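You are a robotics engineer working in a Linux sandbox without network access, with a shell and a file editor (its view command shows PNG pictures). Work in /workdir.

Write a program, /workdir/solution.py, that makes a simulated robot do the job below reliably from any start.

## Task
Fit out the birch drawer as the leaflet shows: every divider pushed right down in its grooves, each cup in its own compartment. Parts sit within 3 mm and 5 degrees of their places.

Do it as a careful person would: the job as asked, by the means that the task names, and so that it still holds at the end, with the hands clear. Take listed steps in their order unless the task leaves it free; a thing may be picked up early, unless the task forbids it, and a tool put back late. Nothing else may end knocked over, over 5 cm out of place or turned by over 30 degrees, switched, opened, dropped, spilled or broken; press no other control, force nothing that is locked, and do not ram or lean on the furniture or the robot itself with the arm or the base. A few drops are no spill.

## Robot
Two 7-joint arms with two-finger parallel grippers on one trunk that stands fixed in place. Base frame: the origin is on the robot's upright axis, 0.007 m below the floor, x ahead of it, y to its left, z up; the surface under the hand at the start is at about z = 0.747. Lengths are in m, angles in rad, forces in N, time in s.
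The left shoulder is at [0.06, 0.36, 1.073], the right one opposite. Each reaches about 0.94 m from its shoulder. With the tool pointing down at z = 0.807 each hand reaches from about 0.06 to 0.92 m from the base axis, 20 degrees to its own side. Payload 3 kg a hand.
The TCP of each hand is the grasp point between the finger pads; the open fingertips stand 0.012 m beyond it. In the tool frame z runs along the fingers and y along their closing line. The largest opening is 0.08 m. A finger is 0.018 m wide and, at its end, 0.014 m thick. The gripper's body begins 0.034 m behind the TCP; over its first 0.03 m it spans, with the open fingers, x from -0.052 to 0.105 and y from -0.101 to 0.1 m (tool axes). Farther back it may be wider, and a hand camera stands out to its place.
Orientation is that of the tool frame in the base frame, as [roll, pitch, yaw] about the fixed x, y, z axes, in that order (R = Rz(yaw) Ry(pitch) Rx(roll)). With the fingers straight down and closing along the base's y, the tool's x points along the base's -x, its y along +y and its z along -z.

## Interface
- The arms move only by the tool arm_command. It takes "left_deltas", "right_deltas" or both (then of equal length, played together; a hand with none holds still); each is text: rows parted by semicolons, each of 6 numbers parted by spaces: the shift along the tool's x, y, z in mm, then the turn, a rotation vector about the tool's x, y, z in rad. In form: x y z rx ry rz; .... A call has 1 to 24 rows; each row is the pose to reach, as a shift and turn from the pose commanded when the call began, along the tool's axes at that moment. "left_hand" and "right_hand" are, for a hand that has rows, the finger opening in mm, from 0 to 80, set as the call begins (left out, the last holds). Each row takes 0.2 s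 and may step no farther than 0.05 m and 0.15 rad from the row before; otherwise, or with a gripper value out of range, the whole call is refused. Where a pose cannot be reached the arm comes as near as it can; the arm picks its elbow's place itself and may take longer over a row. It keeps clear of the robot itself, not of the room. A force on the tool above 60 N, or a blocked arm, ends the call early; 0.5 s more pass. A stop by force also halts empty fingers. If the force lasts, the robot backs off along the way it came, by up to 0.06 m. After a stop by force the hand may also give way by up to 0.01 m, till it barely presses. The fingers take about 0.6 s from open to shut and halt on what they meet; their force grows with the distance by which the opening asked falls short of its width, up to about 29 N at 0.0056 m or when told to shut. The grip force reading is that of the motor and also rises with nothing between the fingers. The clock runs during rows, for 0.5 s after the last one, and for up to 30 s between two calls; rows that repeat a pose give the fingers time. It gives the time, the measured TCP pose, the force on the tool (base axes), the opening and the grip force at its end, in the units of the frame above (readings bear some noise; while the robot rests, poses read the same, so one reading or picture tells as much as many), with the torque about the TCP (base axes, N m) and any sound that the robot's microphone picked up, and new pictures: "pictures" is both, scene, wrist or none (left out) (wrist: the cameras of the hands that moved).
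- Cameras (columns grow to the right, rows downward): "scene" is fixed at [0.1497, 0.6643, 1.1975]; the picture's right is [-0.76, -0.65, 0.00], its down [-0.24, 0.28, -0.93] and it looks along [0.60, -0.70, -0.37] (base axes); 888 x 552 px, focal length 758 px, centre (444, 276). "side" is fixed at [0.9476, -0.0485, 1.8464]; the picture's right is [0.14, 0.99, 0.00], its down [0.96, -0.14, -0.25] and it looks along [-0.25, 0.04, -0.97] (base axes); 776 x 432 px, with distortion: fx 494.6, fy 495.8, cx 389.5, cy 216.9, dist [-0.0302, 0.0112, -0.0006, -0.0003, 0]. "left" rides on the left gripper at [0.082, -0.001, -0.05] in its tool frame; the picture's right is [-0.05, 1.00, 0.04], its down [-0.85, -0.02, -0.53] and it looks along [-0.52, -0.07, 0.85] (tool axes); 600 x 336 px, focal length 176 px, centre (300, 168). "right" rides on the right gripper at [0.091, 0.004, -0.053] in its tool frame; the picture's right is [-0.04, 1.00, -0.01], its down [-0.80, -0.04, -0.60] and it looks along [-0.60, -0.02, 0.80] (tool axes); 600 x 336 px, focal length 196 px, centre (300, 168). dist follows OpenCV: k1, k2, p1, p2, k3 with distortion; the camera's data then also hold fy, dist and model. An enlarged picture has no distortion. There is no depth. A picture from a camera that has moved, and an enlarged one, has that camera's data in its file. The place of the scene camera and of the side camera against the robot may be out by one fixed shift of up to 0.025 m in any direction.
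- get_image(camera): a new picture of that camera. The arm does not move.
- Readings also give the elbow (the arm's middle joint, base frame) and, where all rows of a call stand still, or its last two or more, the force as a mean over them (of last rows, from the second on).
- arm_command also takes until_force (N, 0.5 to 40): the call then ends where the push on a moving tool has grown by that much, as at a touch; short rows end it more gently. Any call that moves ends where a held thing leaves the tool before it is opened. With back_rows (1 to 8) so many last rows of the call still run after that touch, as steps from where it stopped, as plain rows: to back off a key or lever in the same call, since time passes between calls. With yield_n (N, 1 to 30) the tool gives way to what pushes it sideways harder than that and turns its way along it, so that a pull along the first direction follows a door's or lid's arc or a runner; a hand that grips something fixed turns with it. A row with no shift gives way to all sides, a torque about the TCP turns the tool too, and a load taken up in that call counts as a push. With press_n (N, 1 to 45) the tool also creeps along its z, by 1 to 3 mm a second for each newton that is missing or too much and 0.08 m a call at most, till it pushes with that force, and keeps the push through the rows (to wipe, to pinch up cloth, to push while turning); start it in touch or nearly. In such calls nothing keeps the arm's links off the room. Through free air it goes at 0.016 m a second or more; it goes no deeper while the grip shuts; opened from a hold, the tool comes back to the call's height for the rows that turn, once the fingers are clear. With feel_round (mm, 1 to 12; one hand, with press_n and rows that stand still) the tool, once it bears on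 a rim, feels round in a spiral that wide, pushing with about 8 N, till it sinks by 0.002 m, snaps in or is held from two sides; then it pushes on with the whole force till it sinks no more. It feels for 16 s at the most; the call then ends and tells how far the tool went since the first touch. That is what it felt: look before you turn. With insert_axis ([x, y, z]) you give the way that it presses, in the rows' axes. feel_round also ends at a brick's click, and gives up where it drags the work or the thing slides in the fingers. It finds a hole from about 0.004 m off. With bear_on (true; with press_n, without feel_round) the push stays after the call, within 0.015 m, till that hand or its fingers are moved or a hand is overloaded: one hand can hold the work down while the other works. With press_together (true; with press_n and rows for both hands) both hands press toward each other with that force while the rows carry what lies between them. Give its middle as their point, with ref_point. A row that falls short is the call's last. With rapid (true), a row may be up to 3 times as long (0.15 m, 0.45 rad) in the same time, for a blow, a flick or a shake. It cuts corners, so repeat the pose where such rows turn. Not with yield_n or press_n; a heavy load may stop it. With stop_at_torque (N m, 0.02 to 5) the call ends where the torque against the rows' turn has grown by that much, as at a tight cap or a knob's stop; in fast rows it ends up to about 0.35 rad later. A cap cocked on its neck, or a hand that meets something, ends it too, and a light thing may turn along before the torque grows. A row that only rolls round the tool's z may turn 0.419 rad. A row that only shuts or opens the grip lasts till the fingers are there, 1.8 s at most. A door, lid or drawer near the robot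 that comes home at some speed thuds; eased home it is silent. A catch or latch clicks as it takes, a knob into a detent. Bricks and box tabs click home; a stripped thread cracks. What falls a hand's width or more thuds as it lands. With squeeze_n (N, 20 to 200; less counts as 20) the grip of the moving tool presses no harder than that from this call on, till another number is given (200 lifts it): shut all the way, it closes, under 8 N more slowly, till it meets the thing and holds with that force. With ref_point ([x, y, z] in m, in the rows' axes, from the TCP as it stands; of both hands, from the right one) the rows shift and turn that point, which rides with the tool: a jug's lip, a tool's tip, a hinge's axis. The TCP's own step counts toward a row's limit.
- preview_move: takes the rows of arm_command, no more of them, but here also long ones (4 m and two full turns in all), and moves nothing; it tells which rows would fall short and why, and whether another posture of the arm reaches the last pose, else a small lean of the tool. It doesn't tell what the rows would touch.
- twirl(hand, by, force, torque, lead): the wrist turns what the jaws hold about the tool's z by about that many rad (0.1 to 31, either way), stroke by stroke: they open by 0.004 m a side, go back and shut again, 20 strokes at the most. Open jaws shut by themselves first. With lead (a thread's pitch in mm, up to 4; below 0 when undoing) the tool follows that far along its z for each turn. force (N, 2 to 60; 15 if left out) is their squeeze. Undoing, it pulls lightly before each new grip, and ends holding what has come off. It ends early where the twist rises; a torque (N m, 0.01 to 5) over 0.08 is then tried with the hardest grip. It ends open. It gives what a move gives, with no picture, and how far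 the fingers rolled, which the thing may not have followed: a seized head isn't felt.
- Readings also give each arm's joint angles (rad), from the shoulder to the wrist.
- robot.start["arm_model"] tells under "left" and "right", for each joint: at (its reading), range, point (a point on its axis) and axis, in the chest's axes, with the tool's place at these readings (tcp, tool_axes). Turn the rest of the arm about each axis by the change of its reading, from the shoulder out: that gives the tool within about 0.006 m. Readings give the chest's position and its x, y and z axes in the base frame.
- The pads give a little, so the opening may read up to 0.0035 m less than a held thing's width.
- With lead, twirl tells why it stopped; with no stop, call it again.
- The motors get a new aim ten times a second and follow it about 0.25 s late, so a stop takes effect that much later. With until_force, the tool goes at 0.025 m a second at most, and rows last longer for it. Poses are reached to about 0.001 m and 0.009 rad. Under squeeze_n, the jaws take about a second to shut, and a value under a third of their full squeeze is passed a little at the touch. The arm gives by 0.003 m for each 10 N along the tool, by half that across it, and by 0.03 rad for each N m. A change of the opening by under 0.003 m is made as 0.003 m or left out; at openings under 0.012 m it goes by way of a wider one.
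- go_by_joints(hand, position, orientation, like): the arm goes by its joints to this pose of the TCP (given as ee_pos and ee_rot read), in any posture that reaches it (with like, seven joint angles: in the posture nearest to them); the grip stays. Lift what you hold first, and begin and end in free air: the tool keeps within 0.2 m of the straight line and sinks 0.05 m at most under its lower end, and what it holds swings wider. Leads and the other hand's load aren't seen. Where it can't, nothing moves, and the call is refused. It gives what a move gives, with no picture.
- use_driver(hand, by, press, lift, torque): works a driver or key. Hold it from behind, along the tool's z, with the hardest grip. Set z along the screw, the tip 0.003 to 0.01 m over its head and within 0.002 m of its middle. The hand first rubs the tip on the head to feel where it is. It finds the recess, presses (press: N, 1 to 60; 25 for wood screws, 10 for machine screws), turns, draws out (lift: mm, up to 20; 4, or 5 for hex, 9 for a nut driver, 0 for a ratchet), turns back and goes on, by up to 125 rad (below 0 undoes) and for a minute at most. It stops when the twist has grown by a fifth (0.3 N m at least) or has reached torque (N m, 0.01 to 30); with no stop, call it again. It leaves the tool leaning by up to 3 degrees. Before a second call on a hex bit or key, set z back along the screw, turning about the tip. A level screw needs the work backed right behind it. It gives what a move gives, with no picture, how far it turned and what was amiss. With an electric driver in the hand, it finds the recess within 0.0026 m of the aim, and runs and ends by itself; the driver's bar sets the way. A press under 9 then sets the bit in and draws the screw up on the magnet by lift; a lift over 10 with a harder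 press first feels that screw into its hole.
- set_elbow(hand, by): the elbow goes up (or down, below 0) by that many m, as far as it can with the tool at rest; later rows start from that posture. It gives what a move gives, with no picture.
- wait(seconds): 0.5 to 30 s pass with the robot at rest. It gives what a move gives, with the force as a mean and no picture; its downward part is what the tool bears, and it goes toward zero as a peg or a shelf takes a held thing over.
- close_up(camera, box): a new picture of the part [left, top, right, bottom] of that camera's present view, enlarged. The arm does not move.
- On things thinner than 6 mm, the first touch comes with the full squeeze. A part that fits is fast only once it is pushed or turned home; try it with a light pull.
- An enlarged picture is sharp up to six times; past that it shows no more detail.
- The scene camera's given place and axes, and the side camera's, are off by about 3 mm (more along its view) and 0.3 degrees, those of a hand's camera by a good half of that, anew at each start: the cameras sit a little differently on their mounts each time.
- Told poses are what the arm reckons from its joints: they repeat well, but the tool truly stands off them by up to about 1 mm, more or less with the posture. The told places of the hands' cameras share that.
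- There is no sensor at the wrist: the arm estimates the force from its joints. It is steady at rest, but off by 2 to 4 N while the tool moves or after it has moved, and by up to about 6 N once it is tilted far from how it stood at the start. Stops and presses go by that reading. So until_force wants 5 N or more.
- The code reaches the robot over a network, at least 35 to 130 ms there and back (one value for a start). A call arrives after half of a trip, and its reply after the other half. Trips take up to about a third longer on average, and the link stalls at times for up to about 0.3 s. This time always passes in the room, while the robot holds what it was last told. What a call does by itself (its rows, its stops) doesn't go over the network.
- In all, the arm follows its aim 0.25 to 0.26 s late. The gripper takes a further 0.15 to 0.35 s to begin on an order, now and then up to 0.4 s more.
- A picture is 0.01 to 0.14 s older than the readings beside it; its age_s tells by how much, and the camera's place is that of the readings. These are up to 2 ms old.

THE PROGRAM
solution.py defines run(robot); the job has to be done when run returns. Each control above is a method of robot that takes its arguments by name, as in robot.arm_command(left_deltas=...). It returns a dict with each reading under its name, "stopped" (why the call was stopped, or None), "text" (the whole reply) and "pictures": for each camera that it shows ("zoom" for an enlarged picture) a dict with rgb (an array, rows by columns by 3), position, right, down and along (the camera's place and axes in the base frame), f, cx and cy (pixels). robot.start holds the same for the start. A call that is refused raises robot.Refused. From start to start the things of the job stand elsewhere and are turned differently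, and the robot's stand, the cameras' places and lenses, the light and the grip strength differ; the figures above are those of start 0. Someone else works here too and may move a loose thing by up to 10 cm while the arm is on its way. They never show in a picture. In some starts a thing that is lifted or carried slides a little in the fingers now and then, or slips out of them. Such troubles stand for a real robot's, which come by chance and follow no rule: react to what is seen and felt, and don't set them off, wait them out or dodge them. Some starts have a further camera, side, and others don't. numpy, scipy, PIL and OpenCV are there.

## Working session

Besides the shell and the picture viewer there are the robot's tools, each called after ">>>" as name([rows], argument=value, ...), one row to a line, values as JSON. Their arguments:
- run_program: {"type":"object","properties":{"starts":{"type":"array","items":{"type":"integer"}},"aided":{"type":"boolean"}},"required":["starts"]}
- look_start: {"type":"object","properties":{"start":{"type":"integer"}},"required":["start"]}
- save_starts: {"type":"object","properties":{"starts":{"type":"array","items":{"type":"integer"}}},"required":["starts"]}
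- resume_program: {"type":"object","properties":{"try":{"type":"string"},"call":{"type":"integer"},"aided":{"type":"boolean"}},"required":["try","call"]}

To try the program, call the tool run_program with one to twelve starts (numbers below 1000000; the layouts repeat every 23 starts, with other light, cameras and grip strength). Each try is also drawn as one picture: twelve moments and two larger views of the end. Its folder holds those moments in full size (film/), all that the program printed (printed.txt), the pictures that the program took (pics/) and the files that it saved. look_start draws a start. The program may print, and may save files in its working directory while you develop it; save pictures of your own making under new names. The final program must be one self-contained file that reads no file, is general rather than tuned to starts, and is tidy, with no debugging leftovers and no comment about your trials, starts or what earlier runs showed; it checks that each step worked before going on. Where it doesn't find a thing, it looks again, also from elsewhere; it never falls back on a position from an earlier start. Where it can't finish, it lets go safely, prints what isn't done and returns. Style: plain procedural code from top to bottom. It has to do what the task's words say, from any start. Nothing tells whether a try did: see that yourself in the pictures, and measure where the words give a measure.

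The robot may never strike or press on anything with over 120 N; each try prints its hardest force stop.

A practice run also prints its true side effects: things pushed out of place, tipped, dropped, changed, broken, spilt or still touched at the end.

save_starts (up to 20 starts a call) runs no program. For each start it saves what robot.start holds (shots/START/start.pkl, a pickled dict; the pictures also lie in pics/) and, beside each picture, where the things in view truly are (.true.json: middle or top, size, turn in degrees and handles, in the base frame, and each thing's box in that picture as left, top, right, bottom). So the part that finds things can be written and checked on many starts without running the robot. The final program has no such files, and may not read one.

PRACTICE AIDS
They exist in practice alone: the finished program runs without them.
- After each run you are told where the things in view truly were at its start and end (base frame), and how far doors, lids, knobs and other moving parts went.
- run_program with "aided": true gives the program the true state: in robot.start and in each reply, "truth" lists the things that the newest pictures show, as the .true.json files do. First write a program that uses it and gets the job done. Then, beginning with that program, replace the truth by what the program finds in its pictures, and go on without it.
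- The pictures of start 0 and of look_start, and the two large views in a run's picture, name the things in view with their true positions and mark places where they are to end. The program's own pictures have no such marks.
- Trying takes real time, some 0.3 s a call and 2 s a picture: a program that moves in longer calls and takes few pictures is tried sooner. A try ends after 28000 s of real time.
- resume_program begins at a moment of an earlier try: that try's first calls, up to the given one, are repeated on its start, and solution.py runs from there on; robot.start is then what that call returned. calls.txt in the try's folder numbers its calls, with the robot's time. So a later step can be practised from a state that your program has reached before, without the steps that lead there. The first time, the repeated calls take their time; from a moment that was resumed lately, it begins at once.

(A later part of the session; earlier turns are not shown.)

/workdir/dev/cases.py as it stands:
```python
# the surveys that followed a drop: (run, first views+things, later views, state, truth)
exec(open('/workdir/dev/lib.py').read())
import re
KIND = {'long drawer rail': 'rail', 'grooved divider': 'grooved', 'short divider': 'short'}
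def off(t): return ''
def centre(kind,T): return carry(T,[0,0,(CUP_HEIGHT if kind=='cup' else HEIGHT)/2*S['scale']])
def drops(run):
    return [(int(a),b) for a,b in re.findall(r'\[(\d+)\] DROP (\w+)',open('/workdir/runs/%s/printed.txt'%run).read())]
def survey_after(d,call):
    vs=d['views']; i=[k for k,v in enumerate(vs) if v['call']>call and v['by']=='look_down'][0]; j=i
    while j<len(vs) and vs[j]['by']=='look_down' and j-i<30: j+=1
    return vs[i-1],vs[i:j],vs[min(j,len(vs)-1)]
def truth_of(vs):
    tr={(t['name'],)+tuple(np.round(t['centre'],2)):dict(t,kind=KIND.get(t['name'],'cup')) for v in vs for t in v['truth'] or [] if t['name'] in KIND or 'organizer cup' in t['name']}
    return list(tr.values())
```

```bash
cd /workdir && sed -n 1,330p src/50_work.py
```

```text
# ---------------------------------------------------------------- handling

def need(condition, trouble='the arm could not go on'):
    if not condition:
        raise Setback(trouble)


def carrying_height():
    return S['table'] + 0.15


def holds(hand, span):
    return max(span - 0.005, 0.001) < opening(hand) < span + 0.005


def set_fingers(hand, width):
    send(hand, [S['aim'][hand]] * 5, width=width, touching=True)


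def shut(hand, span):
    send(hand, [S['aim'][hand]] * 5, width=0, touching=True, squeeze_n=20 if span < THIN else 200)


def relocate(views, thing, play, least=0.35):
    """Fits a resting thing anew, within `play` of where it was. True if at least that share of its edges is there."""
    kind, T, solids = thing['kind'], thing['T'], solids_but(thing)
    T = best_shift(views, *shape(kind), T, lattice([play, play, 0], play / 12) @ T[:3, :3], solids)[1]
    T, share = refit(views, kind, T, play, solids)
    log('   relocate', kind, mm(thing['T'], T), '%.2f' % share)
    thing['T'] = T
    return share > least


def take(thing, plan):
    """Takes a thing up. False if, seen from near by, it is a cup that lies the other way round."""
    hand, back = plan['hand'], -0.04 * (thing['T'] @ plan['hold'])[:3, 2]
    park(other(hand))
    S['failed'].append(thing['T'] @ plan['grip'])
    need(travel(hand, shifted(thing['T'] @ plan['grip'], back + UP * 0.04), carrying_height(), width=plan['width'], rest=2))
    views = [snap(hand, corners(thing['kind'], thing['T'], 0.01))]
    if not relocate(views, thing, 0.006):
        S['empty'].append(corners(thing['kind'], thing['T']).mean(0))
        raise Setback('the part is not where it was')
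    if wrong_end_up(views, thing['kind'], thing['T']):
        thing['T'] = flipped('cup', thing['T'], 0)
        return False
    goal = thing['T'] @ pose(plan['hold'][:3, 3], plan['grip'][:3, :3])
    move(hand, shifted(goal, back), goal, until_force=8)
    log('   at', mm(goal, tool(hand)), S['reading'][hand + '_force']) if plan['span'] > 0.02 else 0
    need(norm(gap(goal, tool(hand))[0]) < 0.004, 'the hand met something')
    shut(hand, plan['span'])
    log('   shut', opening(hand), S['reading'][hand + '_grip_force'])
    if not holds(hand, plan['span']):
        set_fingers(hand, plan['width'])
        raise Setback('the fingers missed the part')
    thing.update(held=inv(plan['hold']), hand=hand, span=plan['span'])
    if not move(hand, shifted(goal, UP * 0.025), until_force=25):
        move(hand, goal, until_force=8)
        let_go(hand, thing)
        raise Setback('the part did not come up')
    S['failed'].pop()
    return True


def let_go(hand, thing):
    set_fingers(hand, thing['span'] + LEAVING_PLAY[thing['kind']])
    del thing['held']


def lift(hand, height=0.08):
    return move(hand, shifted(S['aim'][hand], UP * height), step=0.02, rest=2)


def leave(hand, thing, place, height):
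    """Lets go of a thing at its place and rises by that height. A cup's wall may cling to a pad: the fingers then slide down it."""
    low = S['aim'][hand]
    let_go(hand, thing)
    for attempt in range(4 if thing['span'] < THIN else 0):
        thing['T'] = place
        move(hand, shifted(low, UP * 0.022), rest=2)
        if relocate([snap(hand)], thing, 0.008, 0.6):
            break
        move(hand, shifted(low, -UP * 0.008), until_force=8, touching=True)
        if attempt:
            shut(hand, thing['span'])
            set_fingers(hand, thing['span'] + LEAVING_PLAY['cup'])
    thing['T'] = place
    move(hand, shifted(low, UP * height), step=0.02, rest=2)


def set_down(hand, thing, place):
    goal = place @ inv(thing['held'])
    need(travel(hand, shifted(goal, UP * 0.03), carrying_height()))
    need(holds(hand, thing['span']), 'the part slipped out')
    if move(hand, shifted(goal, UP * 0.003), until_force=8):
        move(hand, shifted(goal, -UP * 0.001), step=0.001, until_force=6, touching=True)
    log('   down', mm(goal, tool(hand)))
    leave(hand, thing, place, 0.08)


def put_away(hand, thing):
    """Stands a held thing on a free place, or else lays it there."""
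    grip, points = inv(thing['held']), hand_points(hand, thing['span'] + LEAVING_PLAY[thing['kind']])
    for lying in (False, True):
        places = [T for place in rest_places(thing, lying) for T in alike(thing, place)]
        costs = resting_costs(hand, places, grip)
        for i in np.argsort(costs):
            if costs[i] < np.inf and clearance(carry(places[i] @ grip, points), solids_but(thing)) > 0.002:
                return set_down(hand, thing, places[i])
    raise Setback('there is no room to put the part down')


def stand_up(giver, thing):
    """Passes a board that is held flat to the other hand, which stands it on the table."""
    taker, way = other(giver), passing(giver, thing)
    if way is None:
        return put_away(giver, thing)
    air, held, grip = way
    goal, span = air @ grip, THICK * S['scale']
    log('   pass', air[:3, 3], air[:3, 0], air[:3, 2], grip[:3, 3], 'pitch %.2f' % np.arcsin(grip[2, 0]))
    before = shifted(goal, 0.04 * (air[:3, 2] - goal[:3, 2]))
    need(travel(giver, air @ inv(held), carrying_height()))
    need(holds(giver, thing['span']), 'the part slipped out')
    need(travel(taker, shifted(before, [0, 0.08 * side_of(taker), 0]), carrying_height(), width=span + 0.016))
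    if move(taker, before, goal, step=0.01, rest=1):
        shut(taker, span)
    if not holds(taker, span):
        set_fingers(taker, span + 0.016)
        move(taker, before, step=0.01)
        raise Setback('the other hand did not get the part')
    let_go(giver, thing)
    thing.update(T=air, held=inv(grip), hand=taker, span=span)
    away = shifted(S['aim'][giver], 0.04 * (air[:3, 1] - S['aim'][giver][:3, 2]))
    need(move(giver, away, shifted(away, [0, 0.08 * side_of(giver), 0]), step=0.015))
    park(giver)
    put_away(taker, thing)


def drag_ways(thing):
    """Free shifts for a lying part: first those after which it can be taken best, then those that give it more room."""
    kind, T, around = thing['kind'], thing['T'], solids_but(thing)
    sets = [end_grips()] if kind == 'cup' else [flat_grips(kind, True)] + [lengthwise_grips()] * (kind == 'short')
    points, ways = carry(T, box_points(shape(kind)[1])), []
    middle, tight = points.mean(0), min(clearance(points, around, 1), 0) - 0.0015
    for yaw in yaw_of(S['drawer']['T']) + np.radians(np.arange(0, 360, 15)):
        step, ease = turn(UP * yaw) @ [0.002 if in_drawer(kind, T) else 0.015, 0, 0], [0]
        if any(norm(middle - start) < 0.3 * norm(tried) and step @ tried > 0.7 * norm(step) * norm(tried) for start, tried in S['dragged']):
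            continue
        for shift in np.outer(np.arange(1, 0.13 / norm(step)), step):
            if (middle + shift)[0] < NEAREST or abs(middle + shift - S['home'])[1] > max(abs(middle - S['home'])[1], 0.4):
                break
            if clearance(points + shift, around, 0.01) < tight:
                break
            plans = filter(None, (best_plan(thing, grips, None, 12, shifted(T, shift)) for grips in sets))
            ease.append(next((2 - plan['cost'] / 12 for plan in plans), 0))
            gain = np.subtract(*(clearance(points + UP * 0.01 + way, around, 0.09) for way in (shift, 0)))
            if ease[-1] or gain > 0.01:
                ways.append((sum(ease[-2:]) + gain - 0.1 * norm(shift), shift - step / 2 * bool(ease[-2])))
    return middle, [shift for _, shift in sorted(ways, key=lambda way: -way[0])]


def drag(thing):
    """Slides a lying part, under the fingertips, to where it has more room. False if there is no way to."""
    middle, shifts = drag_ways(thing)
    axis, length, height = (2, CUP_HEIGHT, 2 * CUP_RADIUS) if thing['kind'] == 'cup' else (0, LENGTH[thing['kind']], THICK)
    along, across = thing['T'][:3, axis], np.cross(UP, thing['T'][:3, axis])
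    if in_drawer(thing['kind'], thing['T']):
        width, ways = 0, ([0, 0.01, -0.01], [0, 90, 180, 270], [0, 0.2, -0.2], np.arange(-2, 3) / 25)
    else:
        width, ways = min(length / 4, 0.06) * (abs(along[2]) < 0.05), ([0], [90, 270], np.arange(-4, 5) / 5, [0])
    offset, aside, yaw, pitch, roll = choices(both_ways([0, 0.08, 0.16, 0.24]), *ways)
    tops = middle + np.c_[offset * length, aside, height / 2 * S['scale'] + tip_depth(pitch)] @ [along, across, UP]
    touches = pose(tops, tool_axes(np.radians(yaw) + np.arctan2(along[1], along[0]), pitch, roll))
    for shift in shifts:
        costs = np.array([sum(strain(hand, T) + crowding(hand, T) for T in (touches, pose(shift) @ touches)) for hand in HANDS])
        costs += 20 * abs(offset) + 100 * abs(aside) + 4 * abs(pitch) + 10 * abs(roll)
        for which, i in zip(*np.unravel_index(np.argsort(costs, axis=None)[:np.isfinite(costs).sum()], costs.shape)):
            hand, touch = HANDS[which], touches[i]
            body = carry(touch, hand_points(hand, width)) + UP * 0.004
            if all(clearance(body + shift * share, solids_but(thing)) > 0.002 for share in (0, 1, 0.5)):
                log('drag', hand, shift, offset[i], yaw[i], pitch[i], roll[i])
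                S['dragged'].append((middle, shift))
                park(other(hand))
                need(travel(hand, shifted(touch, UP * 0.05), carrying_height(), width=width, rest=2))
                move(hand, shifted(touch, -UP * 0.003), until_force=8, touching=True)
                log('   touch', mm(touch, tool(hand)))
                pressing = at_height(touch, tool(hand)[2, 3] - 0.002)
                move(hand, pressing, rest=1, touching=True)
                move(hand, shifted(pressing, shift), until_force=15, touching=True)
                log('   dragged', mm(shifted(touch, shift), tool(hand)), S['reading'][hand + '_force'])
                lift(hand)
                return True
    return False


def tipped(place, half, lead, trail):
    """A board's pose with its lower corners at +half and -half shifted by lead and trail from their seats."""
    lead, trail = np.array(lead), np.array(trail)
    return place @ pose((lead + trail) / 2, turn(np.cross([0.5 / half, 0, 0], lead - trail)))


def seats(kind, place):
    """For the ends at +x and -x of a board: the middle of the groove's floor, and the groove's height."""
    scale, found = S['scale'], []
    for end in (1, -1):
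        point = carry(S['drawer']['T'] @ place, [end * LENGTH[kind] / 2 * scale, 0, 0])
        seat = (point, (DRAWER_HEIGHT - FLOOR) * scale)
        for host in fitted():
            if host['kind'] in ('rail', 'grooved'):
                local = carry(inv(S['drawer']['T'] @ host['place']), point)
                if abs(local[1]) < THICK / 2 and abs(local[0]) < LENGTH[host['kind']] / 2 * scale:
                    seat = (carry(host['T'], local), HEIGHT * scale)
        found.append(seat)
    return found


def measure_drawer(views):
    """Fits the drawer anew, and in it the dividers that have grooves."""
    before = S['drawer']['T']
    solids = [solid(thing) for thing in S['things']]
    T = best_shift(views, *shape('drawer'), before, lattice([0.008, 0.008, 0], 0.0006), solids)[1]
    T, _, share = fit_edges(views, *shape('drawer'), T, [0.003, 0.003, 0.002, 0.003, 0.003, 0.02, 0], reach=4.0, solids=solids)
    log('   drawer', mm(before, T), '%.2f' % share)
    need(share > 0.55, 'the drawer is not where it was')
    move_drawer_to(T)
    for thing in fitted():
        if thing['kind'] in ('rail', 'grooved'):
            thing['T'] = fit_edges(views, *shape(thing['kind']), thing['T'], [0.0005, 0.0005, 0, 0, 0, 0.003, 0],
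                                   solids=solids_but(thing))[0]


def register(views):
    """Corrects the place of the camera that took these views by how they show the drawer."""
    drawer = S['drawer']
    edges = np.concatenate([carry(inv(drawer['T']) @ thing['T'], shape(thing['kind'])[0])
                            for thing in [drawer] + fitted() if thing['kind'] in ('drawer', 'rail', 'grooved')])
    boxes, solids = shape('drawer')[1], [solid(thing) for thing in S['things']]
    across = lattice([0.006, 0.006, 0], 0.0004) @ (inv(drawer['T']) @ views[0]['eye'])[:3, :3].T
    T = best_shift(views, edges, boxes, drawer['T'], across, solids)[1]
    T = fit_edges(views, edges, boxes, T, [0.001] * 3 + [0.002] * 3 + [0], solids=solids)[0]
    log('   register', mm(drawer['T'], T))
    for view in views:
        view['eye'] = drawer['T'] @ inv(T) @ view['eye']


def side_views(hand, thing):
    """The idle hand's views of a thing and of the drawer under it, the nearer end first."""
    T, kind = thing['T'], thing['kind']
    points = corners(kind, T, 0.012)
    points = np.concatenate([points + UP * 0.005, np.c_[points[:, :2], np.full(8, S['table'] + 0.04)]])
    near = carry(inv(T), points)[:, 0] * (inv(T) @ tool(other(hand)))[0, 3] > 0
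    views = [snap(other(hand), part, 5.0) for part in ([points[near], points[~near]] if kind == 'rail' else [points])]
    for view in views:
        view['blinds'].append((tool(hand), hand_boxes(opening(hand))))
    register(views)
    return views


def measure_part(thing, guess, own, side, play):
    """Fits a board near the guess: across by the working hand's views, if any, along and in height by the idle hand's. True if it is seen."""
    edges, boxes = shape(thing['kind'])
    solids = solids_but(thing)
    turns = np.arange(-round(play / 0.001), round(play / 0.001) + 1) * 0.001 / edges[..., 0].max()
    middle = pose(UP * 0.03)
    T = max((best_shift(side, edges, boxes, guess @ pose(UP * 0.03, turn([0, angle, 0])) @ inv(middle),
                        lattice([play, 0, play], 0.0006), solids) for angle in turns), key=lambda trial: trial[0])[1]
    T = fit_edges(own, edges, boxes, T, [0, 0.0004, 0, 0.002, 0, 0.004, 0], solids=solids)[0]
    T, _, share = fit_edges(side, edges, boxes, T, [0.002, 0, 0.002, 0, 0.02, 0, 0], solids=solids)
    if len(side) > 1:
        T = best_shift(side[:1], edges, boxes, T, lattice([0.003, 0, 0], 0.0001), solids)[1]
    log('   part', mm(thing['T'], T), '%.2f' % share)
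    if share > 0.4:
        thing['T'] = T
    return share > 0.4


def measure_held(hand, thing, own):
    """Finds how a board sits in the fingers."""
    need(holds(hand, thing['span']), 'the part slipped out')
    T = own[0]['tool'] if own else tool(hand)
    thing['T'] = T @ thing['held']
    side = side_views(hand, thing)
    need(any(measure_part(thing, thing['T'], own, side, play) for play in (0.007, 0.02)), 'the part is not seen in the fingers')
    thing['held'] = inv(T) @ thing['T']


def measure_cup(hand, thing, own):
    """Finds how a cup hangs in the fingers, between which it may have slid and swung."""
    need(holds(hand, thing['span']), 'the part slipped out')
    T = own[0]['tool']
    guesses = [T @ pose(UP * depth, turn([0, swing, 0])) @ thing['held'] for depth in (0, 0.004, 0.008) for swing in np.arange(-4, 5) / 12]
    fits = [fit_edges(own, *shape('cup'), guess, [0.003, 0.003, 0.003, 0.05, 0.05, 0, 0], reach=5.0) for guess in guesses]
    found, _, share = max(fits, key=lambda fit: fit[2])
    log('   part', mm(thing['T'], found), '%.2f' % share)
    need(share > 0.5, 'the part is not seen in the fingers')
    thing.update(T=found, held=inv(T) @ found)


def hover(hand, thing, place):
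    """Holds a thing over its place, a board with the idle hand looking on, and measures the drawer. Gives the hand's views."""
    goal = shifted(S['drawer']['T'] @ place, UP * ((DRAWER_HEIGHT - FLOOR) * S['scale'] + 0.018))
    need(travel(hand, goal @ inv(thing['held']), carrying_height(), rest=3 * (thing['kind'] == 'cup')))
    if thing['kind'] != 'cup':
        watch(other(hand), goal)
    thing['T'] = tool(hand) @ thing['held']
    views = [snap(hand)]
    measure_drawer(views)
    return views


def push_down(hand, goal):
    """Pushes on, bit by bit, till the tool is at the goal or bears as much as it may; then eases off."""
    for _ in range(30):
        way = tool(hand)[2, 3] - goal[2, 3]
        stride = min(max(way, 0) + 0.003, (HARDEST_PUSH - norm(S['reading'][hand + '_force'])) / ARM_STIFFNESS)
        if stride < 0.001 or not move(hand, at_height(goal, S['aim'][hand][2, 3] - stride), step=0.0025, rest=1, touching=True):
            break
        if way < 0.0015:
            break
    log('   pushed', _, mm(goal, tool(hand)), S['reading'][hand + '_force'])
    move(hand, at_height(goal, tool(hand)[2, 3]), step=0.006, rest=1, touching=True)


def enter_grooves(hand, thing, place, scope):
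    """Feels first one end of a board, then the other, into its groove, and slides it down. True if it went in."""
    half = LENGTH[thing['kind']] / 2 * S['scale']
    ends = np.array([[half, 0, 0], [-half, 0, 0]])
    (front, front_height), (back, back_height) = seats(thing['kind'], place)
```

```bash
cd /workdir && sed -n 330,600p src/50_work.py; cat dev/resurvey.py dev/c5.py dev/rb.sh dev/probe9.py dev/final.sh dev/build.sh
```

```text
    (front, front_height), (back, back_height) = seats(thing['kind'], place)
    goal = S['drawer']['T'] @ place
    goal = tipped(goal, half, *(carry(inv(goal), [front, back]) - ends))
    log('   seat', mm(S['drawer']['T'] @ place, goal), 'span %.1f' % ((norm(front - back) - 2 * half) * 1000))
    sways = scope * (0.001 + 0.013 * half) * np.array([0] + [1, 1, -1, -1] * 3 + [0])
    depths, nudge = np.linspace(-0.001, 0.0035, len(sways)), scope * 0.0014
    if back_height > front_height:
        half = -half
    high, low = max(front_height, back_height), min(front_height, back_height)
    raised = max(high, low + 0.006)

    def at(along, lead, trail, lead_sway=0.0, trail_sway=0.0):
        along *= np.sign(half)
        return tipped(goal, half, [along, lead_sway, min(lead, trail)], [along, trail_sway, trail]) @ inv(thing['held'])

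    need(move(hand, at(-nudge, high + 0.002, raised + 0.002), rest=1))
    log('   A', ends_at(goal, hand, thing, half, high, low))
    lead_down = [at(-nudge, high - depth, raised - depth, lead_sway=sway) for sway, depth in zip(sways, depths)]
    lead_in = [at(along, high - depths[-1], raised - depths[-1], lead_sway=sway / 2)
               for sway, along in zip(sways[5:], np.linspace(-nudge, nudge, 9))]
    need(move(hand, *lead_down, *lead_in, touching=True))
    log('   B', ends_at(goal, hand, thing, half, high, low))
    trail_down = [at(nudge, high - depths[-1], low - depth, trail_sway=sway) for sway, depth in zip(sways, depths)]
    need(move(hand, at(nudge, high - depths[-1], low + 0.0025), *trail_down, at(nudge / 2, high, low - 0.005), touching=True))
    log('   D', ends_at(goal, hand, thing, half, high, low))
    measure_held(hand, thing, [])
    log('   D2', ends_at(goal, hand, thing, half, high, low))
    if carry(inv(goal) @ thing['T'], ends)[:, 2].max() > low - 0.002:
        log('MISSED THE GROOVE')
        return False
    move(hand, at(0, high, low - 0.008), at(0, high, 0), step=0.004, until_force=12, touching=True)
    log('   depth %.1f' % ((inv(goal) @ tool(hand) @ thing['held'])[2, 3] * 1000))
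    push_down(hand, at(0, high, 0))
    thing['T'] = tool(hand) @ thing['held']
    return True


def press(hand, thing, goal, along, depth):
    """With the shut fingertips, that far along from a board's middle, pushes it towards the goal by that depth at most.
    True if it is felt to be right down there."""
    yaw, pitch = choices([0, np.pi], np.arange(-8, 9) / 10)
    top = carry(goal, [along, 0, HEIGHT * S['scale']])
    seated = pose(top + UP * (tip_depth(pitch)[:, None] + 0.0018), tool_axes(yaw_of(goal) + yaw, pitch))
    around = solids_but(thing) + [(shifted(goal, UP * 0.002), shape(thing['kind'])[1])]
    blocked = np.array([clearance(carry(T, hand_points(hand, 0)), around) < -0.001 for T in seated])
    costs = strain(hand, seated) + 4 * abs(pitch) - 2 * seated[:, :3, 1] @ tool(hand)[:3, 1] + 100 * blocked
    if costs.min() > 100:
        return False
    seated = seated[costs.argmin()]
    above = at_height(seated, corners(thing['kind'], thing['T'])[:, 2].max() + 0.045)
    need(travel(hand, above, above[2, 3], width=0, rest=3))
    move(hand, seated, step=0.004, until_force=8, touching=True)
    push_down(hand, at_height(seated, max(seated[2, 3], tool(hand)[2, 3] - depth)))
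    felt = tool(hand)[2, 3] - seated[2, 3]
    thing['T'] = shifted(goal, UP * felt)
    log('   felt', along, '%.1f' % (felt * 1000))
    need(move(hand, above, step=0.02, rest=1))
    return felt < 0.0017


def press_home(hand, thing, place):
    """Presses a board that is in its grooves till it is seen and felt to be right down."""
    goal, half = S['drawer']['T'] @ place, LENGTH[thing['kind']] / 2 * S['scale']
    for attempt in range(8):
        views = side_views(hand, thing)
        guesses = [(thing['T'], 0.008)] + [(shifted(goal, UP * z), 0.012) for z in (0.008, 0.02, 0.032)]
        need(any(measure_part(thing, guess, [], views, play) for guess, play in guesses), 'the divider is not seen in its grooves')
        proud = carry(inv(goal) @ thing['T'], [[half, 0, 0], [-half, 0, 0]])[:, 2]
        log('   proud', proud * 1000)
        if attempt or abs(proud).max() > 0.0015:
            # A tight divider goes down more easily end by end.
            higher = np.copysign(0.6 * half, proud[0] - proud[1])
            press(hand, thing, goal, higher, np.ptp(proud) + 0.004)
            press(hand, thing, goal, -higher, 0.008)
        if press(hand, thing, goal, 0, HEIGHT) and (proud.max() < 0.0015 + 0.0005 * attempt or attempt > 3):
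            thing.update(T=goal, place=place)
            return
    raise Stuck('a divider does not go right down')


def fit_divider(hand, thing, place):
    for scope in (1.0, 1.0, 1.6):
        measure_held(hand, thing, hover(hand, thing, place))
        if enter_grooves(hand, thing, place, scope):
            let_go(hand, thing)
            need(lift(hand, 0.055))
            return press_home(hand, thing, place)
    raise Setback('the divider did not enter its grooves')


def fit_cup(hand, thing, place):
    measure_cup(hand, thing, hover(hand, thing, place))
    goal = S['drawer']['T'] @ place @ inv(thing['held'])
    need(move(hand, shifted(goal, UP * 0.066), shifted(goal, UP * 0.005), step=0.005, until_force=8), 'the cup met something')
    move(hand, goal, step=0.001, until_force=6, touching=True)
    log('   cup', mm(goal, tool(hand)))
    leave(hand, thing, S['drawer']['T'] @ place, 0.06)
    views = [snap(hand)]
    measure_drawer(views)
    need(relocate(views, thing, 0.006), 'the cup is not seen in its compartment')
    log('   cup off', (thing['T'] - S['drawer']['T'] @ place)[:2, 3] * 1000)
    if norm((thing['T'] - S['drawer']['T'] @ place)[:2, 3]) < 0.0018:
        thing['place'] = place


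def slid():
    return (S['drawer']['T'][:3, 3] - S['home']) * [1, 1, 0]


def slide_drawer(shift):
    """Takes the drawer by its near wall and slides it over the table."""
    def grip():
        T = upright(*S['drawer']['T'][:3, 3], wrap(yaw_of(S['drawer']['T']), np.pi))
        return T @ pose(np.array([(WALL - DRAWER_DEPTH) / 2, 0, DRAWER_HEIGHT - 0.012]) * S['scale'], tool_axes(-side_of(hand) * np.pi / 2))

    hand = HANDS[int(S['drawer']['T'][1, 3] < 0)]
    park(other(hand))
    need(travel(hand, shifted(grip(), UP * 0.08), carrying_height(), width=0.04, rest=2))
    measure_drawer([snap(hand)])
    need(move(hand, shifted(grip(), UP * 0.04), grip(), until_force=8), 'the hand met something')
    shut(hand, WALL)
    move(hand, shifted(grip(), shift), step=0.005, until_force=25, touching=True)
    set_fingers(hand, 0.04)
    lift(hand)
    follow_drawer(look_down([S['drawer']['T'][:2, 3] + shift[:2] + (0, y) for y in (0.11, -0.11)]))


def pull_drawer():
    """Draws the drawer nearer, which makes room for the hand behind it. False if it is as near as it may come."""
    T = S['drawer']['T']
    way = min(corners('drawer', T)[:, 0].min() - NEAREST - 0.055, 0.08)
    if way < 0.02:
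        return False
    log('pull', way)
    points, solids = carry(T, box_points(shape('drawer')[1][:1]) + UP * 0.02), [solid(thing) for thing in loose()]
    shifts = [turn(UP * (wrap(yaw_of(T), np.pi) + angle)) @ [-way, 0, 0] for angle in (0, 0.1, -0.1, 0.2, -0.2, 0.4, -0.4)]
    slide_drawer(max(shifts, key=lambda shift: clearance(np.r_[points + shift / 2, points + shift], solids, 0.03)))
    return True


def relay_plan(thing, limit):
    """A way to bring a thing to where it can be taken better."""
    kind, standing, lying = thing['kind'], rest_places(thing)[:3], rest_places(thing, True)
    if kind != 'cup':
        ways = [(edge_grips(kind), standing), (flat_grips(kind), None)] + [(lengthwise_grips(), standing + lying)] * (kind == 'short')
    else:
        lying = [T for T in lying if not stands(thing['T']) and best_plan(thing, body_grips(), standing, limit - 8, T)]
        ways = (rim_grips(0.3), standing), (body_grips(), standing), (body_grips(), lying), (end_grips(), lying), (rim_grips(0.9, 0.9), standing)
    for grips, places in ways:
        plan = best_plan(thing, grips, places, limit)
        if plan:
            return plan


def relay(thing, limit):
    plan = relay_plan(thing, limit)
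    log(thing['name'], 'relay', plan and tell(plan))
    if plan and take(thing, plan):
        if 'goal' in plan:
            set_down(plan['hand'], thing, plan['goal'])
        else:
            stand_up(plan['hand'], thing)
    return bool(plan)


def make_room(thing):
    """Moves the drawer away from a part behind it, or else a lying part away from what hems it in. False if neither can be done."""
    x, y, _ = thing['T'][:3, 3] - S['drawer']['T'][:3, 3]
    if x > max(0.6 * abs(y), DRAWER_DEPTH / 2) and pull_drawer():
        return True
    inside = in_drawer(thing['kind'], thing['T'])
    slides = inside and abs(thing['T'][2, 2]) < 0.6 if thing['kind'] == 'cup' else inside or thing['T'][2, 1] > 0.8
    if slides and drag(thing):
        survey()
        return True
    return False


def in_grooves(thing, goal):
    ends = np.outer([1, -1], [LENGTH[thing['kind']] / 2 * S['scale'], 0, 0])
    return (abs(carry(inv(goal) @ thing['T'], ends) - ends) < [0.003, 0.002, HEIGHT * S['scale'] - 0.003]).all()


def bring(name, kind, place):
    """Brings a part to its place or, if no grip serves for that, a step nearer to it."""
    parts = sorted((thing for thing in loose() if thing['name'] in (name, kind)), key=lambda thing: thing['T'][0, 3])
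    need(parts, 'it is not seen')
    for thing in parts:
        for goal in alike(thing, S['drawer']['T'] @ place):
            if kind != 'cup' and in_grooves(thing, goal):
                hand = HANDS[int(goal[1, 3] < 0)]
                log(name, 'IN GROOVES')
                park(hand)
                watch(other(hand), goal)
                return press_home(hand, thing, inv(S['drawer']['T']) @ goal)
    for thing in parts:
        if in_drawer(kind, thing['T']) and not (kind == 'cup' and stands(thing['T'])):
            return need(relay(thing, 14) or make_room(thing) or relay(thing, 30), 'there is no way to get it out of the drawer')
        if not stands(thing['T']) and (relay(thing, 14) or make_room(thing)):
            return
    standing = [thing for thing in parts if stands(thing['T'])]
    for thing in standing:
        plan = best_plan(thing, rim_grips(0.3) if kind == 'cup' else edge_grips(kind), [S['drawer']['T'] @ place], 3.5)
        if plan:
            log(name, 'direct', tell(plan))
            if take(thing, plan):
                (fit_cup if kind == 'cup' else fit_divider)(plan['hand'], thing, inv(S['drawer']['T']) @ plan['goal'])
            return park(other(plan['hand']))
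    if not any(relay(thing, 14) for thing in standing) and not any(map(make_room, standing)):
        if not any(relay(thing, 30) for thing in parts):
            S['empty'] += [corners(kind, thing['T']).mean(0) for thing in parts]
            raise Setback('there is no way to take it')


def free_hands():
    """Puts down whatever is held, and takes both hands out of the way."""
    for thing in S['things']:
        if 'held' in thing and holds(thing['hand'], thing['span']):
            hand = thing['hand']
            park(other(hand))
            try:
                put_away(hand, thing)
            except Setback:
                if holds(hand, thing['span']):
                    move(hand, at_height(S['aim'][hand], S['table'] + 0.02), until_force=6)
                    let_go(hand, thing)
        thing.pop('held', None)
    for hand in sorted(HANDS, key=lambda hand: tool(hand)[0, 3]):
        if opening(hand) < 0.014:
            set_fingers(hand, 0.02)
        park(hand)


def do_step(name, kind, place):
    count, setbacks = len(fitted()), 0
    for _ in range(20):
        try:
            if len(fitted()) == count:
                bring(name, kind, place)
            elif norm(slid()) > 0.02:
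                slide_drawer(-slid())
            else:
                return
        except Setback as setback:
            setbacks += 1
            if setbacks > 7:
                break
            print('%s: %s; looking again.' % (name, setback))
            log('SETBACK', truth_now())
            free_hands()
            survey()
    raise Stuck('the %s could not be fitted' % name)
# resurvey.py RUN[:CALL] ... : replays the surveys after the drops
exec(open('/workdir/dev/cases.py').read())
LOG=[]
def log(*a): LOG.append(a)
def replay(d, call):
    _,vs,after=survey_after(d,0); V(after); S['hues']={}; first=[V(v,False) for v in vs[:13]]; learn_colours(first); keep=S['hues'],S['camera']
    before,vs,_=survey_after(d,call); V(before); things=loose(); V(vs[0]); S['hues'],S['camera']=keep; S['typical']={}; S['random']=np.random.default_rng(0); S.setdefault('dragged',[])
    n=15-len(fitted()); S['things']+=things; it=iter(vs); seen=[]
    for t in S['things']: t.pop('held',None)
    def look_down(targets):
        out=[V(next(it),False) for _ in targets]; seen.extend(out); LOG.append(('look',)); return out
    globals()['look_down']=look_down; LOG.clear()
    survey()
    return seen,truth_of(vs)
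def match(kind,T,truth):
    c=[t for t in truth if t['kind']==kind]
    if not c: return None,99
    t=min(c,key=lambda t:norm(centre(kind,T)-t['centre'])); return t,norm(centre(kind,T)-t['centre'])*1000
if __name__=='__main__':
  for a in sys.argv[1:]:
    run,*c=a.split(':'); d=loadrun(run)
    for call,kind in [(int(x),'') for x in c] or drops(run):
        t0=time.time(); views,truth=replay(d,call); out=[]; it=iter(loose()); stage=0; low=1
        for a in LOG:
            stage+=a[0]=='look'
            if a[0]=='   hollow' and (stage>1 or a[2]>a[1]): out.append('hollow %.0f %.0f'%a[1:])
            if a[0]=='   found':
                th=next(it); t,e=match(th['kind'],th['T'],truth)
                if stage>1 or e>4: out.append('%s%s ev %s err %.1f tilt %s/%s'%(th['kind'],'' if stage>1 else '(1)',a[2],e,a[5],t and t['tilt']))
                else: low=min(low,float(a[2]))
        print(run,call,kind,out,'low',low,'missing',[k for k in COUNT if missing(k)],'%.0fs'%(time.time()-t0),flush=True)
        pickle.dump(dict(S),open('/workdir/dev/found_%s_%d.pkl'%(run,call),'wb'))
exec(open('/workdir/dev/lib.py').read())
d=loadrun('061_start289'); S.update(d['state']); th=[t for t in S['things'] if t['name']=='white cup'][0]
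S['failed']=[]
c,span,g,_=end_grips(); st=th['T']@g
for i in np.argsort(st[:,2,2])[:8]:
    for h in HANDS:
        pts=carry(st[i],hand_points(h,0.08))
        print(h,c[i],strain(h,st[i]),crowding(h,st[i]),posture(h,st[i])[1:],[(t['kind'],round(clearance(pts,[solid(t)],0.01)*1000,1)) for t in others(th) if clearance(pts,[solid(t)],0.01)<0.004])
print(S['home'],parked('left')[:3,3],parked('right')[:3,3])
#!/bin/bash
# rb.sh RUN CALL probe : build with the state saved at that call's view
cd /workdir && python3 - "$1" "$2" <<'P'
import sys,pickle,base64,zlib
d=pickle.load(open('/workdir/runs/%s/data.pkl'%sys.argv[1],'rb'))
v=[v for v in d['views'] if v['call']<=int(sys.argv[2])][-1]; print('state from',v['call'],v['by'])
open('/workdir/dev/state.py','w').write('''
import base64, zlib
STATE=%r
def restore(robot):
    S.update(pickle.loads(zlib.decompress(base64.b64decode(STATE)))); S.update(robot=Spy(robot), reading=robot.start, overloads=dict(left=0, right=0)); DBG['calls']=%s; S['empty'] = []
    for h in HANDS:
        if norm(gap(S['aim'][h], tool(h))[0]) > 0.005: S['aim'][h], S['trust'][h] = tool(h), 0
'''%(base64.b64encode(zlib.compress(pickle.dumps(dict(v['state'],typical={k:(x*(x>0.001)).astype('float16').astype('float32') for k,x in v['state']['typical'].items()})))),sys.argv[2]))
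P
cat dev/state.py $3 > /tmp/probe.py; dev/build.sh /tmp/probe.py

def run(robot):
    restore(robot)
    S.setdefault('home', S['drawer']['T'][:3, 3]); S['failed'] = []; S['dragged'] = []
    for t in S['things']: t.pop('held', None)
    try:
        n = len(fitted())
        free_hands()
        survey()
        for step in leaflet()[n:n + NSTEPS]:
            do_step(*step)
        free_hands()
        log('DONE')
    except Stuck as e:
        log('STUCK', e)
    finally:
        dump()
        print(' ' * 2500)
NSTEPS = 1
#!/bin/bash
# the finished program: no logs
cd /workdir && cat src/*.py dev/run.py | grep -v '^ *log(' > solution.py; python3 -c "import ast;ast.parse(open('/workdir/solution.py').read())"; wc -l solution.py
#!/bin/bash
cd /workdir && cat src/*.py dev/debug.py ${1:-dev/probe3.py} > solution.py && python3 -m pyflakes solution.py 2>/dev/null; python3 -c "import ast;ast.parse(open('/workdir/solution.py').read())"
```

```bash
cd /workdir && (python3 dev/resurvey.py 061_start295:541 061_start293:487 061_start289:468 061_start288:395:496 061_start290:529:624 > /tmp/r1.txt 2>&1 & python3 dev/resurvey.py 061_start291:517:641 061_start292:475:588 061_start293:391 061_start294:443:539 061_start295:433 > /tmp/r2.txt 2>&1; wait); cat /tmp/r1.txt /tmp/r2.txt | tail -40
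```

```text
061_start295 541  ['cup ev 0.38 err 0.4 tilt 0/0'] low 0.54 missing [] 50s
061_start293 487  ['cup ev 0.47 err 0.7 tilt 0/0'] low 0.52 missing [] 59s
061_start289 468  ['hollow 67 18', 'cup ev 0.25 err 1.1 tilt 90/90'] low 0.36 missing [] 57s
061_start288 395  ['cup ev 0.44 err 1.3 tilt 1/0'] low 0.49 missing [] 56s
061_start288 496  ['cup ev 0.39 err 0.6 tilt 0/0'] low 0.48 missing [] 55s
061_start290 529  ['cup ev 0.54 err 0.6 tilt 0/0'] low 0.43 missing [] 57s
061_start290 624  ['hollow 470 0', 'cup ev 0.38 err 0.7 tilt 29/29'] low 0.57 missing [] 54s
061_start291 517  ['cup ev 0.48 err 0.9 tilt 0/0'] low 0.44 missing [] 56s
061_start291 641  ['hollow 346 0', 'cup ev 0.32 err 1.4 tilt 45/46'] low 0.46 missing [] 57s
061_start292 475  ['hollow 379 0', 'cup ev 0.35 err 0.4 tilt 37/37'] low 0.51 missing [] 58s
061_start292 588  [] low 0.49 missing ['cup'] 60s
061_start293 391  ['cup ev 0.53 err 0.8 tilt 1/0'] low 0.52 missing [] 60s
061_start294 443  ['cup ev 0.48 err 1.2 tilt 1/0'] low 0.5 missing [] 60s
061_start294 539  ['cup ev 0.43 err 1.7 tilt 1/0'] low 0.54 missing [] 50s
061_start295 433  ['cup ev 0.45 err 0.9 tilt 1/0'] low 0.41 missing [] 38s
```

```bash
cd /workdir && sed -n 200,480p src/30_look.py
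```

```text
    def blend(top, side):
        """A leaning face is lit in between a top and a side."""
        return np.ravel_multi_index(np.add(*(np.unravel_index(np.resize(cells, 500), HUES) for cells in (top, side))) // 2, HUES)

    usual = density(np.concatenate([hues(view, view['smooth'][::3, ::3]).ravel() for view in views]))
    for kind, faces in S['hues'].items():
        samples = faces + [blend(*pair) for pair in zip(faces, faces[1:])]
        odds = [np.log(density(cells) / (usual + 1e-6) + 1e-6) for cells in samples]
        S['typical'][kind] = np.clip(np.max([each - np.median(each[cells]) for each, cells in zip(odds, samples)], 0), -6, 0)


def blueness(views, T):
    rim = carry(T, cup_ring(0.5))
    colour = np.median(np.concatenate([colours_at(view, rim, []) for view in nearest_views(views, T, 3)] + [np.ones((1, 3))]), 0)
    return (colour[2] - colour[0]) / colour.sum()


def name_cups(views):
    cups = [thing for thing in loose() if thing['kind'] == 'cup']
    colours = [blueness(views, cup['T']) for cup in cups]
    free = [name for name in BLUENESS if all(thing['name'] != name for thing in fitted())]
    names = min(permutations(free, len(cups)), key=lambda names: norm([BLUENESS[name] - colour for name, colour in zip(names, colours)]))
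    log('   colours', np.array(colours), names)
    for cup, name in zip(cups, names):
        cup['name'] = name


def missing(kind):
    return COUNT[kind] - sum(thing['kind'] == kind for thing in S['things'])


def claim(views, thing):
    """Strikes a known thing's edges out of the views."""
    for view in views:
        points = visible_marks(view, shape(thing['kind'])[0], thing['T'], [solid(thing)], 1.5)[0]
        u, v = np.rint(project(view, carry(thing['T'], points))).astype(int).T
        keep = np.ones_like(view['unclaimed'])
        keep[v, u] = 0
        view['unclaimed'] *= cv2.erode(keep, np.ones((3, 3), np.uint8))
        view['field'] *= view['unclaimed'][..., None]


def refit(views, kind, T, play, solids):
    """Fits a thing that may have shifted and turned on what it rests on. Gives pose and the share of edges found."""
    steep = np.minimum(abs(T[2, :3]), 1)
    give = np.r_[play * np.sqrt(1 - steep ** 2), 0.04 * steep * [1, 1, kind != 'cup'], 0]
    return fit_edges(nearest_views(views, T), *shape(kind), T, give, solids=solids)[::2]


def stands(T):
    return T[2, 2] > 0.99


def standing_poses(views, kind, raised):
    """Poses of a part, upright on the table or else raised on a rack or the drawer's floor, that would account for stray edges."""
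    top, floor = outline(kind), S['table'] + FLOOR * S['scale'] * raised
    yaws = [0] if kind == 'cup' else np.arange(0, np.pi, 0.0045 / LENGTH[kind])
    places = detect(views, top, floor + top[0, 0, 2], (0.66, S['drawer']['T'][1, 3]), (0.4, 0.66), yaws, 0.002, 24, solids_but(None))
    return [refit(views, kind, upright(x, y, floor, yaw), 0.002, solids_but(None))[0] for _, x, y, yaw in places]


def laid_down(kind):
    """A thing's pose as it lies on its side, about the middle of its underside."""
    _, y, z = shape(kind)[0].max((0, 1))
    return pose([0, z / 2, y], turn([np.pi / 2, 0, 0]))


def lying_poses(views, kind):
    """Poses of a board, flat on the drawer's floor, that would account for stray edges."""
    floor, face = S['table'] + FLOOR * S['scale'], ring(rectangle(LENGTH[kind] / 2, HEIGHT / 2), THICK) * S['scale']
    yaws = np.arange(0, np.pi, 0.0045 / LENGTH[kind])
    places = detect(views, face, floor + face[0, 0, 2], S['drawer']['T'][:2, 3], (0.15, 0.22), yaws, 0.002, 12, solids_but(None))
    return [refit(views, kind, upright(x, y, floor, yaw) @ laid_down(kind), 0.002, solids_but(None))[0] for _, x, y, yaw in places]


def flipped(kind, T, axis):
    middle = pose(UP * shape(kind)[0][..., 2].max() / 2)
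    return T @ middle @ pose(np.zeros(3), turn(np.eye(3)[axis] * np.pi)) @ inv(middle)


def in_drawer(kind, T):
    x, y, _ = abs(carry(inv(S['drawer']['T']), corners(kind, T).mean(0))) / S['scale']
    return x < DRAWER_DEPTH / 2 and y < DRAWER_WIDTH / 2


def merits(views, points, normals, marks, poses):
    """For each of many poses of a thing: how well its skin covers the stray colour, how well its marks
    lie on the stray edges, and how well it keeps out of the known things."""
    planes = np.c_[normals, -(normals * points).sum(1)].T
    skin_points, edge_points = (np.c_[group, np.ones(len(group))].T for group in (points, marks))
    colour = edges = 0
    for view in views:
        seen_at, eyes = (inv(view['eye']) @ poses)[:, :3], inv(poses) @ view['eye'][:, 3]
        areas = np.maximum(eyes @ planes, 0) / cdist(eyes[:, :3], points) ** 3
        colour += (areas * read_chart(view, 'stray colour', seen_at @ skin_points)).mean(1)
        edges += read_chart(view, 'stray edges', seen_at @ edge_points).mean(1)
    outside = distances((poses[:, :3] @ skin_points[:, ::3]).swapaxes(1, 2).reshape(-1, 3), solids_but(None), 0) > -0.001
    return np.c_[colour, edges, outside.reshape(len(poses), -1).mean(1)]


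def tumble(views, kind, spot, weights, random):
    """A random search about a spot, from coarse to fine, for the pose with the most merit."""
    (points, normals), edges = skin(kind), shape(kind)[0]
    lengths = np.cumsum(norm(edges[:, 1] - edges[:, 0], axis=1))
    marks = along_edges(edges, np.diff(np.rint(200 * lengths / lengths[-1]), prepend=0).astype(int))[0]
    middle = pose(UP * points[:, 2].max() / 2)
    turning = np.minimum(0.025 / norm((points - middle[:3, 3])[:, None] * (1 - np.eye(3)), axis=2).max(0), 0.7)
    angles = random.uniform(-1, 1, (1200, 3)) * [np.pi, 2 * turning[1], np.pi]
    poses = pose(random.normal(spot, [0.003, 0.003, 0.01], (1200, 3)), Rotation.from_euler('ZYX', angles).as_matrix()) @ inv(middle)
    for spread in 0.75 ** np.arange(13):
        poses[:, 2, 3] = np.maximum(poses[:, 2, 3], S['table'] - (poses[:, 2, :3] @ points.T).min(1))
        best = poses[np.argsort(-merits(views, points, normals, marks, poses) @ weights)[:10]]
        shifts, spins = random.normal(0, spread, (2, 200, 3))
        poses = best[np.arange(200) % 10] @ middle @ pose(shifts * (0.008 + np.ptp(points, axis=0) / 8), turn(spins * turning)) @ inv(middle)
    return best[0]


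def chart_strays(view, kind, tolerance):
    """Charts the edges, and the patches of a part's colour, that no known thing accounts for."""
    if 'depth' not in view:
        view['depth'] = depth_map(view, solids_but(None))
        view['known'] = cv2.dilate(np.uint8(view['depth'] < depth_map(dict(view, blinds=[]), [solid(S['drawer'])])), None)
    gain = np.clip(1 + S['typical'][kind][hues(view, view['smooth'][::2, ::2])] / tolerance, -1, 1 - view['known'])
    view['stray colour'] = cv2.GaussianBlur(gain, (0, 0), 0.7)
    view['stray edges'] = np.subtract(*(cv2.GaussianBlur(norm(view['field'], axis=2), (0, 0), blur)[::2, ::2] for blur in (1.5, 6)))


def fallen_poses(views, kind):
    """Poses of a part, in any attitude, that would account for stray colour and edges."""
    spots = lattice([0.4, 0.66, 0.04], 0.008) + [0.66, S['drawer']['T'][1, 3], S['table'] + 0.045]
    floor, swing, poses = S['table'] + FLOOR * S['scale'], 0.002 / shape(kind)[0][..., 0].max(), []
    for tolerance in (1.0, 2.5):
        votes = 0
        for view in views:
            chart_strays(view, kind, tolerance)
            votes += read_chart(view, 'stray colour', carry(inv(view['eye']), spots).T)
        for weight in (3, 20, 100) * 9:
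            spot = spots[votes.argmax()]
            votes *= np.minimum(0.85 + 2 * norm(spots - spot, axis=1), 1) * (spots != spot).any(1)
            T = tumble(nearest_views(views, pose(spot), 8), kind, spot, [1, weight, 100], S['random'])
            T = T if T[2, 2] > 0 else flipped(kind, T, 0)
            T = T if T[2, 1] > 0 else flipped(kind, T, 2)
            give = [0.002] * 3 + [0.05, swing, swing * (kind != 'cup'), 0]
            T = fit_edges(nearest_views(views, T), *shape(kind), T, give, solids=solids_but(None))[0]
            x, y, z = corners(kind, T).mean(0)
            if kind != 'cup' and in_drawer(kind, T) and z < floor + 0.013:
                T = refit(views, kind, upright(x, y, floor, yaw_of(T)) @ laid_down(kind), 0.003, solids_but(None))[0]
            poses.append(T)
    return poses


def sunken_poses(views, thing):
    """Poses of a part, last known over the drawer, that may have slid straight down."""
    kind, T, give = thing['kind'], thing['T'], [0.001, 0.001, 0.004, 0.01, 0.05, 0.01, 0]
    heights = S['table'] + FLOOR * S['scale'] + np.arange(0, HEIGHT * (in_drawer(kind, T) and T[2, 2] > 0.97), 0.004)
    return [fit_edges(nearest_views(views, T), *shape(kind), at_height(T, z), give, solids=solids_but(None))[0] for z in heights]


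def hollowness(views, T):
    """Above 0 if the views show a rim round the upper end of a cup at T, below 0 if they show that end plain."""
    rim, inside = (carry(T, cup_ring(walls)) for walls in (0.6, 2.0))
    total = 0
    for view in nearest_views(views, T, 10):
        pixels = project(view, np.array([rim, inside]))
        clear = in_frame(view, pixels).all(0) & ~hidden(view, inside, solids_but(None)) & (norm(pixels[0] - pixels[1], axis=1) > 2.5)
        if clear.sum() > 8 and carry(inv(T), view['eye'][:3, 3])[2] > CUP_HEIGHT + 0.03:
            contrast = abs(np.subtract(*np.log(read_pixels(view['smooth'], pixels[:, clear]).sum(-1) + 10)))
            total += (min(np.quantile(contrast, 0.75), 0.55) - 0.26) * norm(pixels[0] - pixels[1], axis=1)[clear].sum()
    return total


def wrong_end_up(views, kind, T):
    log('   hollow', hollowness(views, T), hollowness(views, flipped('cup', T, 0))) if kind == 'cup' and not stands(T) else 0
    return kind == 'cup' and hollowness(views, T) < hollowness(views, flipped(kind, T, 0))


def evidence(views, kind, T):
    """How well its colour and the unclaimed edges, both along it and across, bear out a thing at T."""
    edges, boxes = shape(kind)
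    core, solids = carry(T, box_points(boxes * [0.8, 0.5, 0.5], 0.004) + UP * 0.01), solids_but(None) + [(T, boxes)]
    if clearance(core, solids[:-1]) < 0 or core[:, 0].mean() < NEAREST - 0.06 or S['wall'] @ np.r_[core.mean(0), 1] < 0:
        return 0
    totals, counts, likeness = np.zeros(2), np.full(2, 30.0), [0]
    for view in nearest_views(views, T):
        points, directions = visible_marks(view, edges, T, solids)
        if len(points):
            lengthwise = abs(directions[:, 0]) > 0.707
            totals += np.bincount(lengthwise, agreement(view, T, points, directions), 2)
            counts += np.bincount(lengthwise, minlength=2)
        if kind in S['typical']:
            likeness.extend(S['typical'][kind][hues(view, colours_at(view, carry(T, skin(kind)[0]), solids))])
    belief = 0.75 ** sum(norm(spot - core.mean(0)) < 0.06 and not stands(T) for spot in S['empty'])
    return belief * np.sqrt(np.maximum(totals / counts, 0).prod()) * np.interp(np.mean(likeness), [-5, -0.5], [0.6 * (kind == 'cup'), 1])


def adopt(views, kind, poses, least):
    """Adds the best borne out of these poses to the known things."""
    trials = [(np.inf, T) for T in poses]
    while trials and missing(kind):
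        bound, T = trials.pop()
        score = evidence(views, kind, T)
        if score >= bound:
            S['things'].append({'kind': kind, 'T': flipped(kind, T, 0) if wrong_end_up(views, kind, T) else T, 'name': kind})
            claim(views, S['things'][-1])
            log('   found', kind, '%.2f' % score, T[:3, 3] * 1000, '%.0f' % np.degrees(yaw_of(T)), '%.0f' % np.degrees(np.arccos(min(T[2, 2], 1))), off(S['things'][-1]))
        elif score > least:
            trials = sorted(trials + [(score, T)], key=lambda trial: trial[0])


def look_down(targets):
    views = []
    for x, y in targets:
        hand = HANDS[int(y < S['drawer']['T'][1, 3] / 2)]
        target = np.array([x, y, S['table'] + 0.05])
        look(hand, target, 0, 0.1, 0.26)
        views.append(snap(hand, [target], 1.5))
    return views


def move_drawer_to(T):
    S['drawer']['T'] = T
    for thing in fitted():
        thing['T'] = T @ thing['place']


def follow_drawer(views):
    T, top = S['drawer']['T'], outline('drawer')
    yaws = yaw_of(T) + np.radians(np.arange(-30, 31, 1))
    _, x, y, yaw = detect(views, top, S['table'] + top[0, 0, 2], T[:2, 3], (0.15, 0.15), yaws, 0.003)[0]
    T = fit_edges(views, *shape('drawer'), upright(x, y, S['table'], yaw), [0.005, 0.005, 0, 0, 0, 0.03, 0], reach=4.0)[0]
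    log('   follow', mm(S['drawer']['T'], T))
    move_drawer_to(T)


def look_round(spots):
    middle, before = S['home'][:2], S['drawer']['T'][:3, 3]
    views = look_down([middle + (x, side * y) for side in (1, -1) for x, y in spots] + [middle + (spots[1][0], 0.54)])
    follow_drawer(views)
    if norm(S['drawer']['T'][:3, 3] - before) > 0.025:
        S['home'] = S['home'] + S['drawer']['T'][:3, 3] - before
    return views


def survey(wide=None):
    """Looks all over the table for the parts that are not fitted yet; for those that do not stand where they
    should, it looks a second time from elsewhere. The first survey is given a wide view."""
    before, S['things'] = loose(), fitted()
    views = look_round([(-0.17, 0.11), (0.02, 0.11), (0.2, 0.11), (0.2, 0.36), (0.02, 0.36), (-0.15, 0.33)])
    if wide:
        find_leaflet([wide] + views)
    for thing in others(None):
        claim(views, thing)
    known = {kind: [refit(views, kind, thing['T'], 0.002, solids_but(None))[0] for thing in before if thing['kind'] == kind] for kind in COUNT}
    for kind in COUNT:
        poses = standing_poses(views, kind, kind != 'cup') if wide else known[kind]
        adopt(views, kind, filter(stands, poses), 0.22)
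    if wide:
        learn_colours(views)
    weigh_colours(views)
    if any(map(missing, COUNT)):
        more = look_round([(-0.26, 0.04), (-0.06, 0.02), (0.14, 0.02), (0.12, 0.24), (0.1, 0.42), (-0.07, 0.42), (-0.07, 0.24), (-0.26, 0.24)])
        for thing in others(None):
            claim(more, thing)
        views += more
        for kind in filter(missing, COUNT):
            poses = known[kind] + [T for thing in before if thing['kind'] == kind for T in sunken_poses(views, thing)]
            poses += [T for T in standing_poses(views, kind, True) if in_drawer(kind, T) or (wide and kind != 'cup')]
            if kind == 'cup':
                poses += [T for T in standing_poses(views, kind, False) if not in_drawer(kind, T)]
            else:
                poses += [T for T in lying_poses(views, kind) if in_drawer(kind, T)]
            poses += fallen_poses(views, kind) if kind in S['typical'] else []
            adopt(views, kind, poses, 0.18)
    name_cups(views)
```

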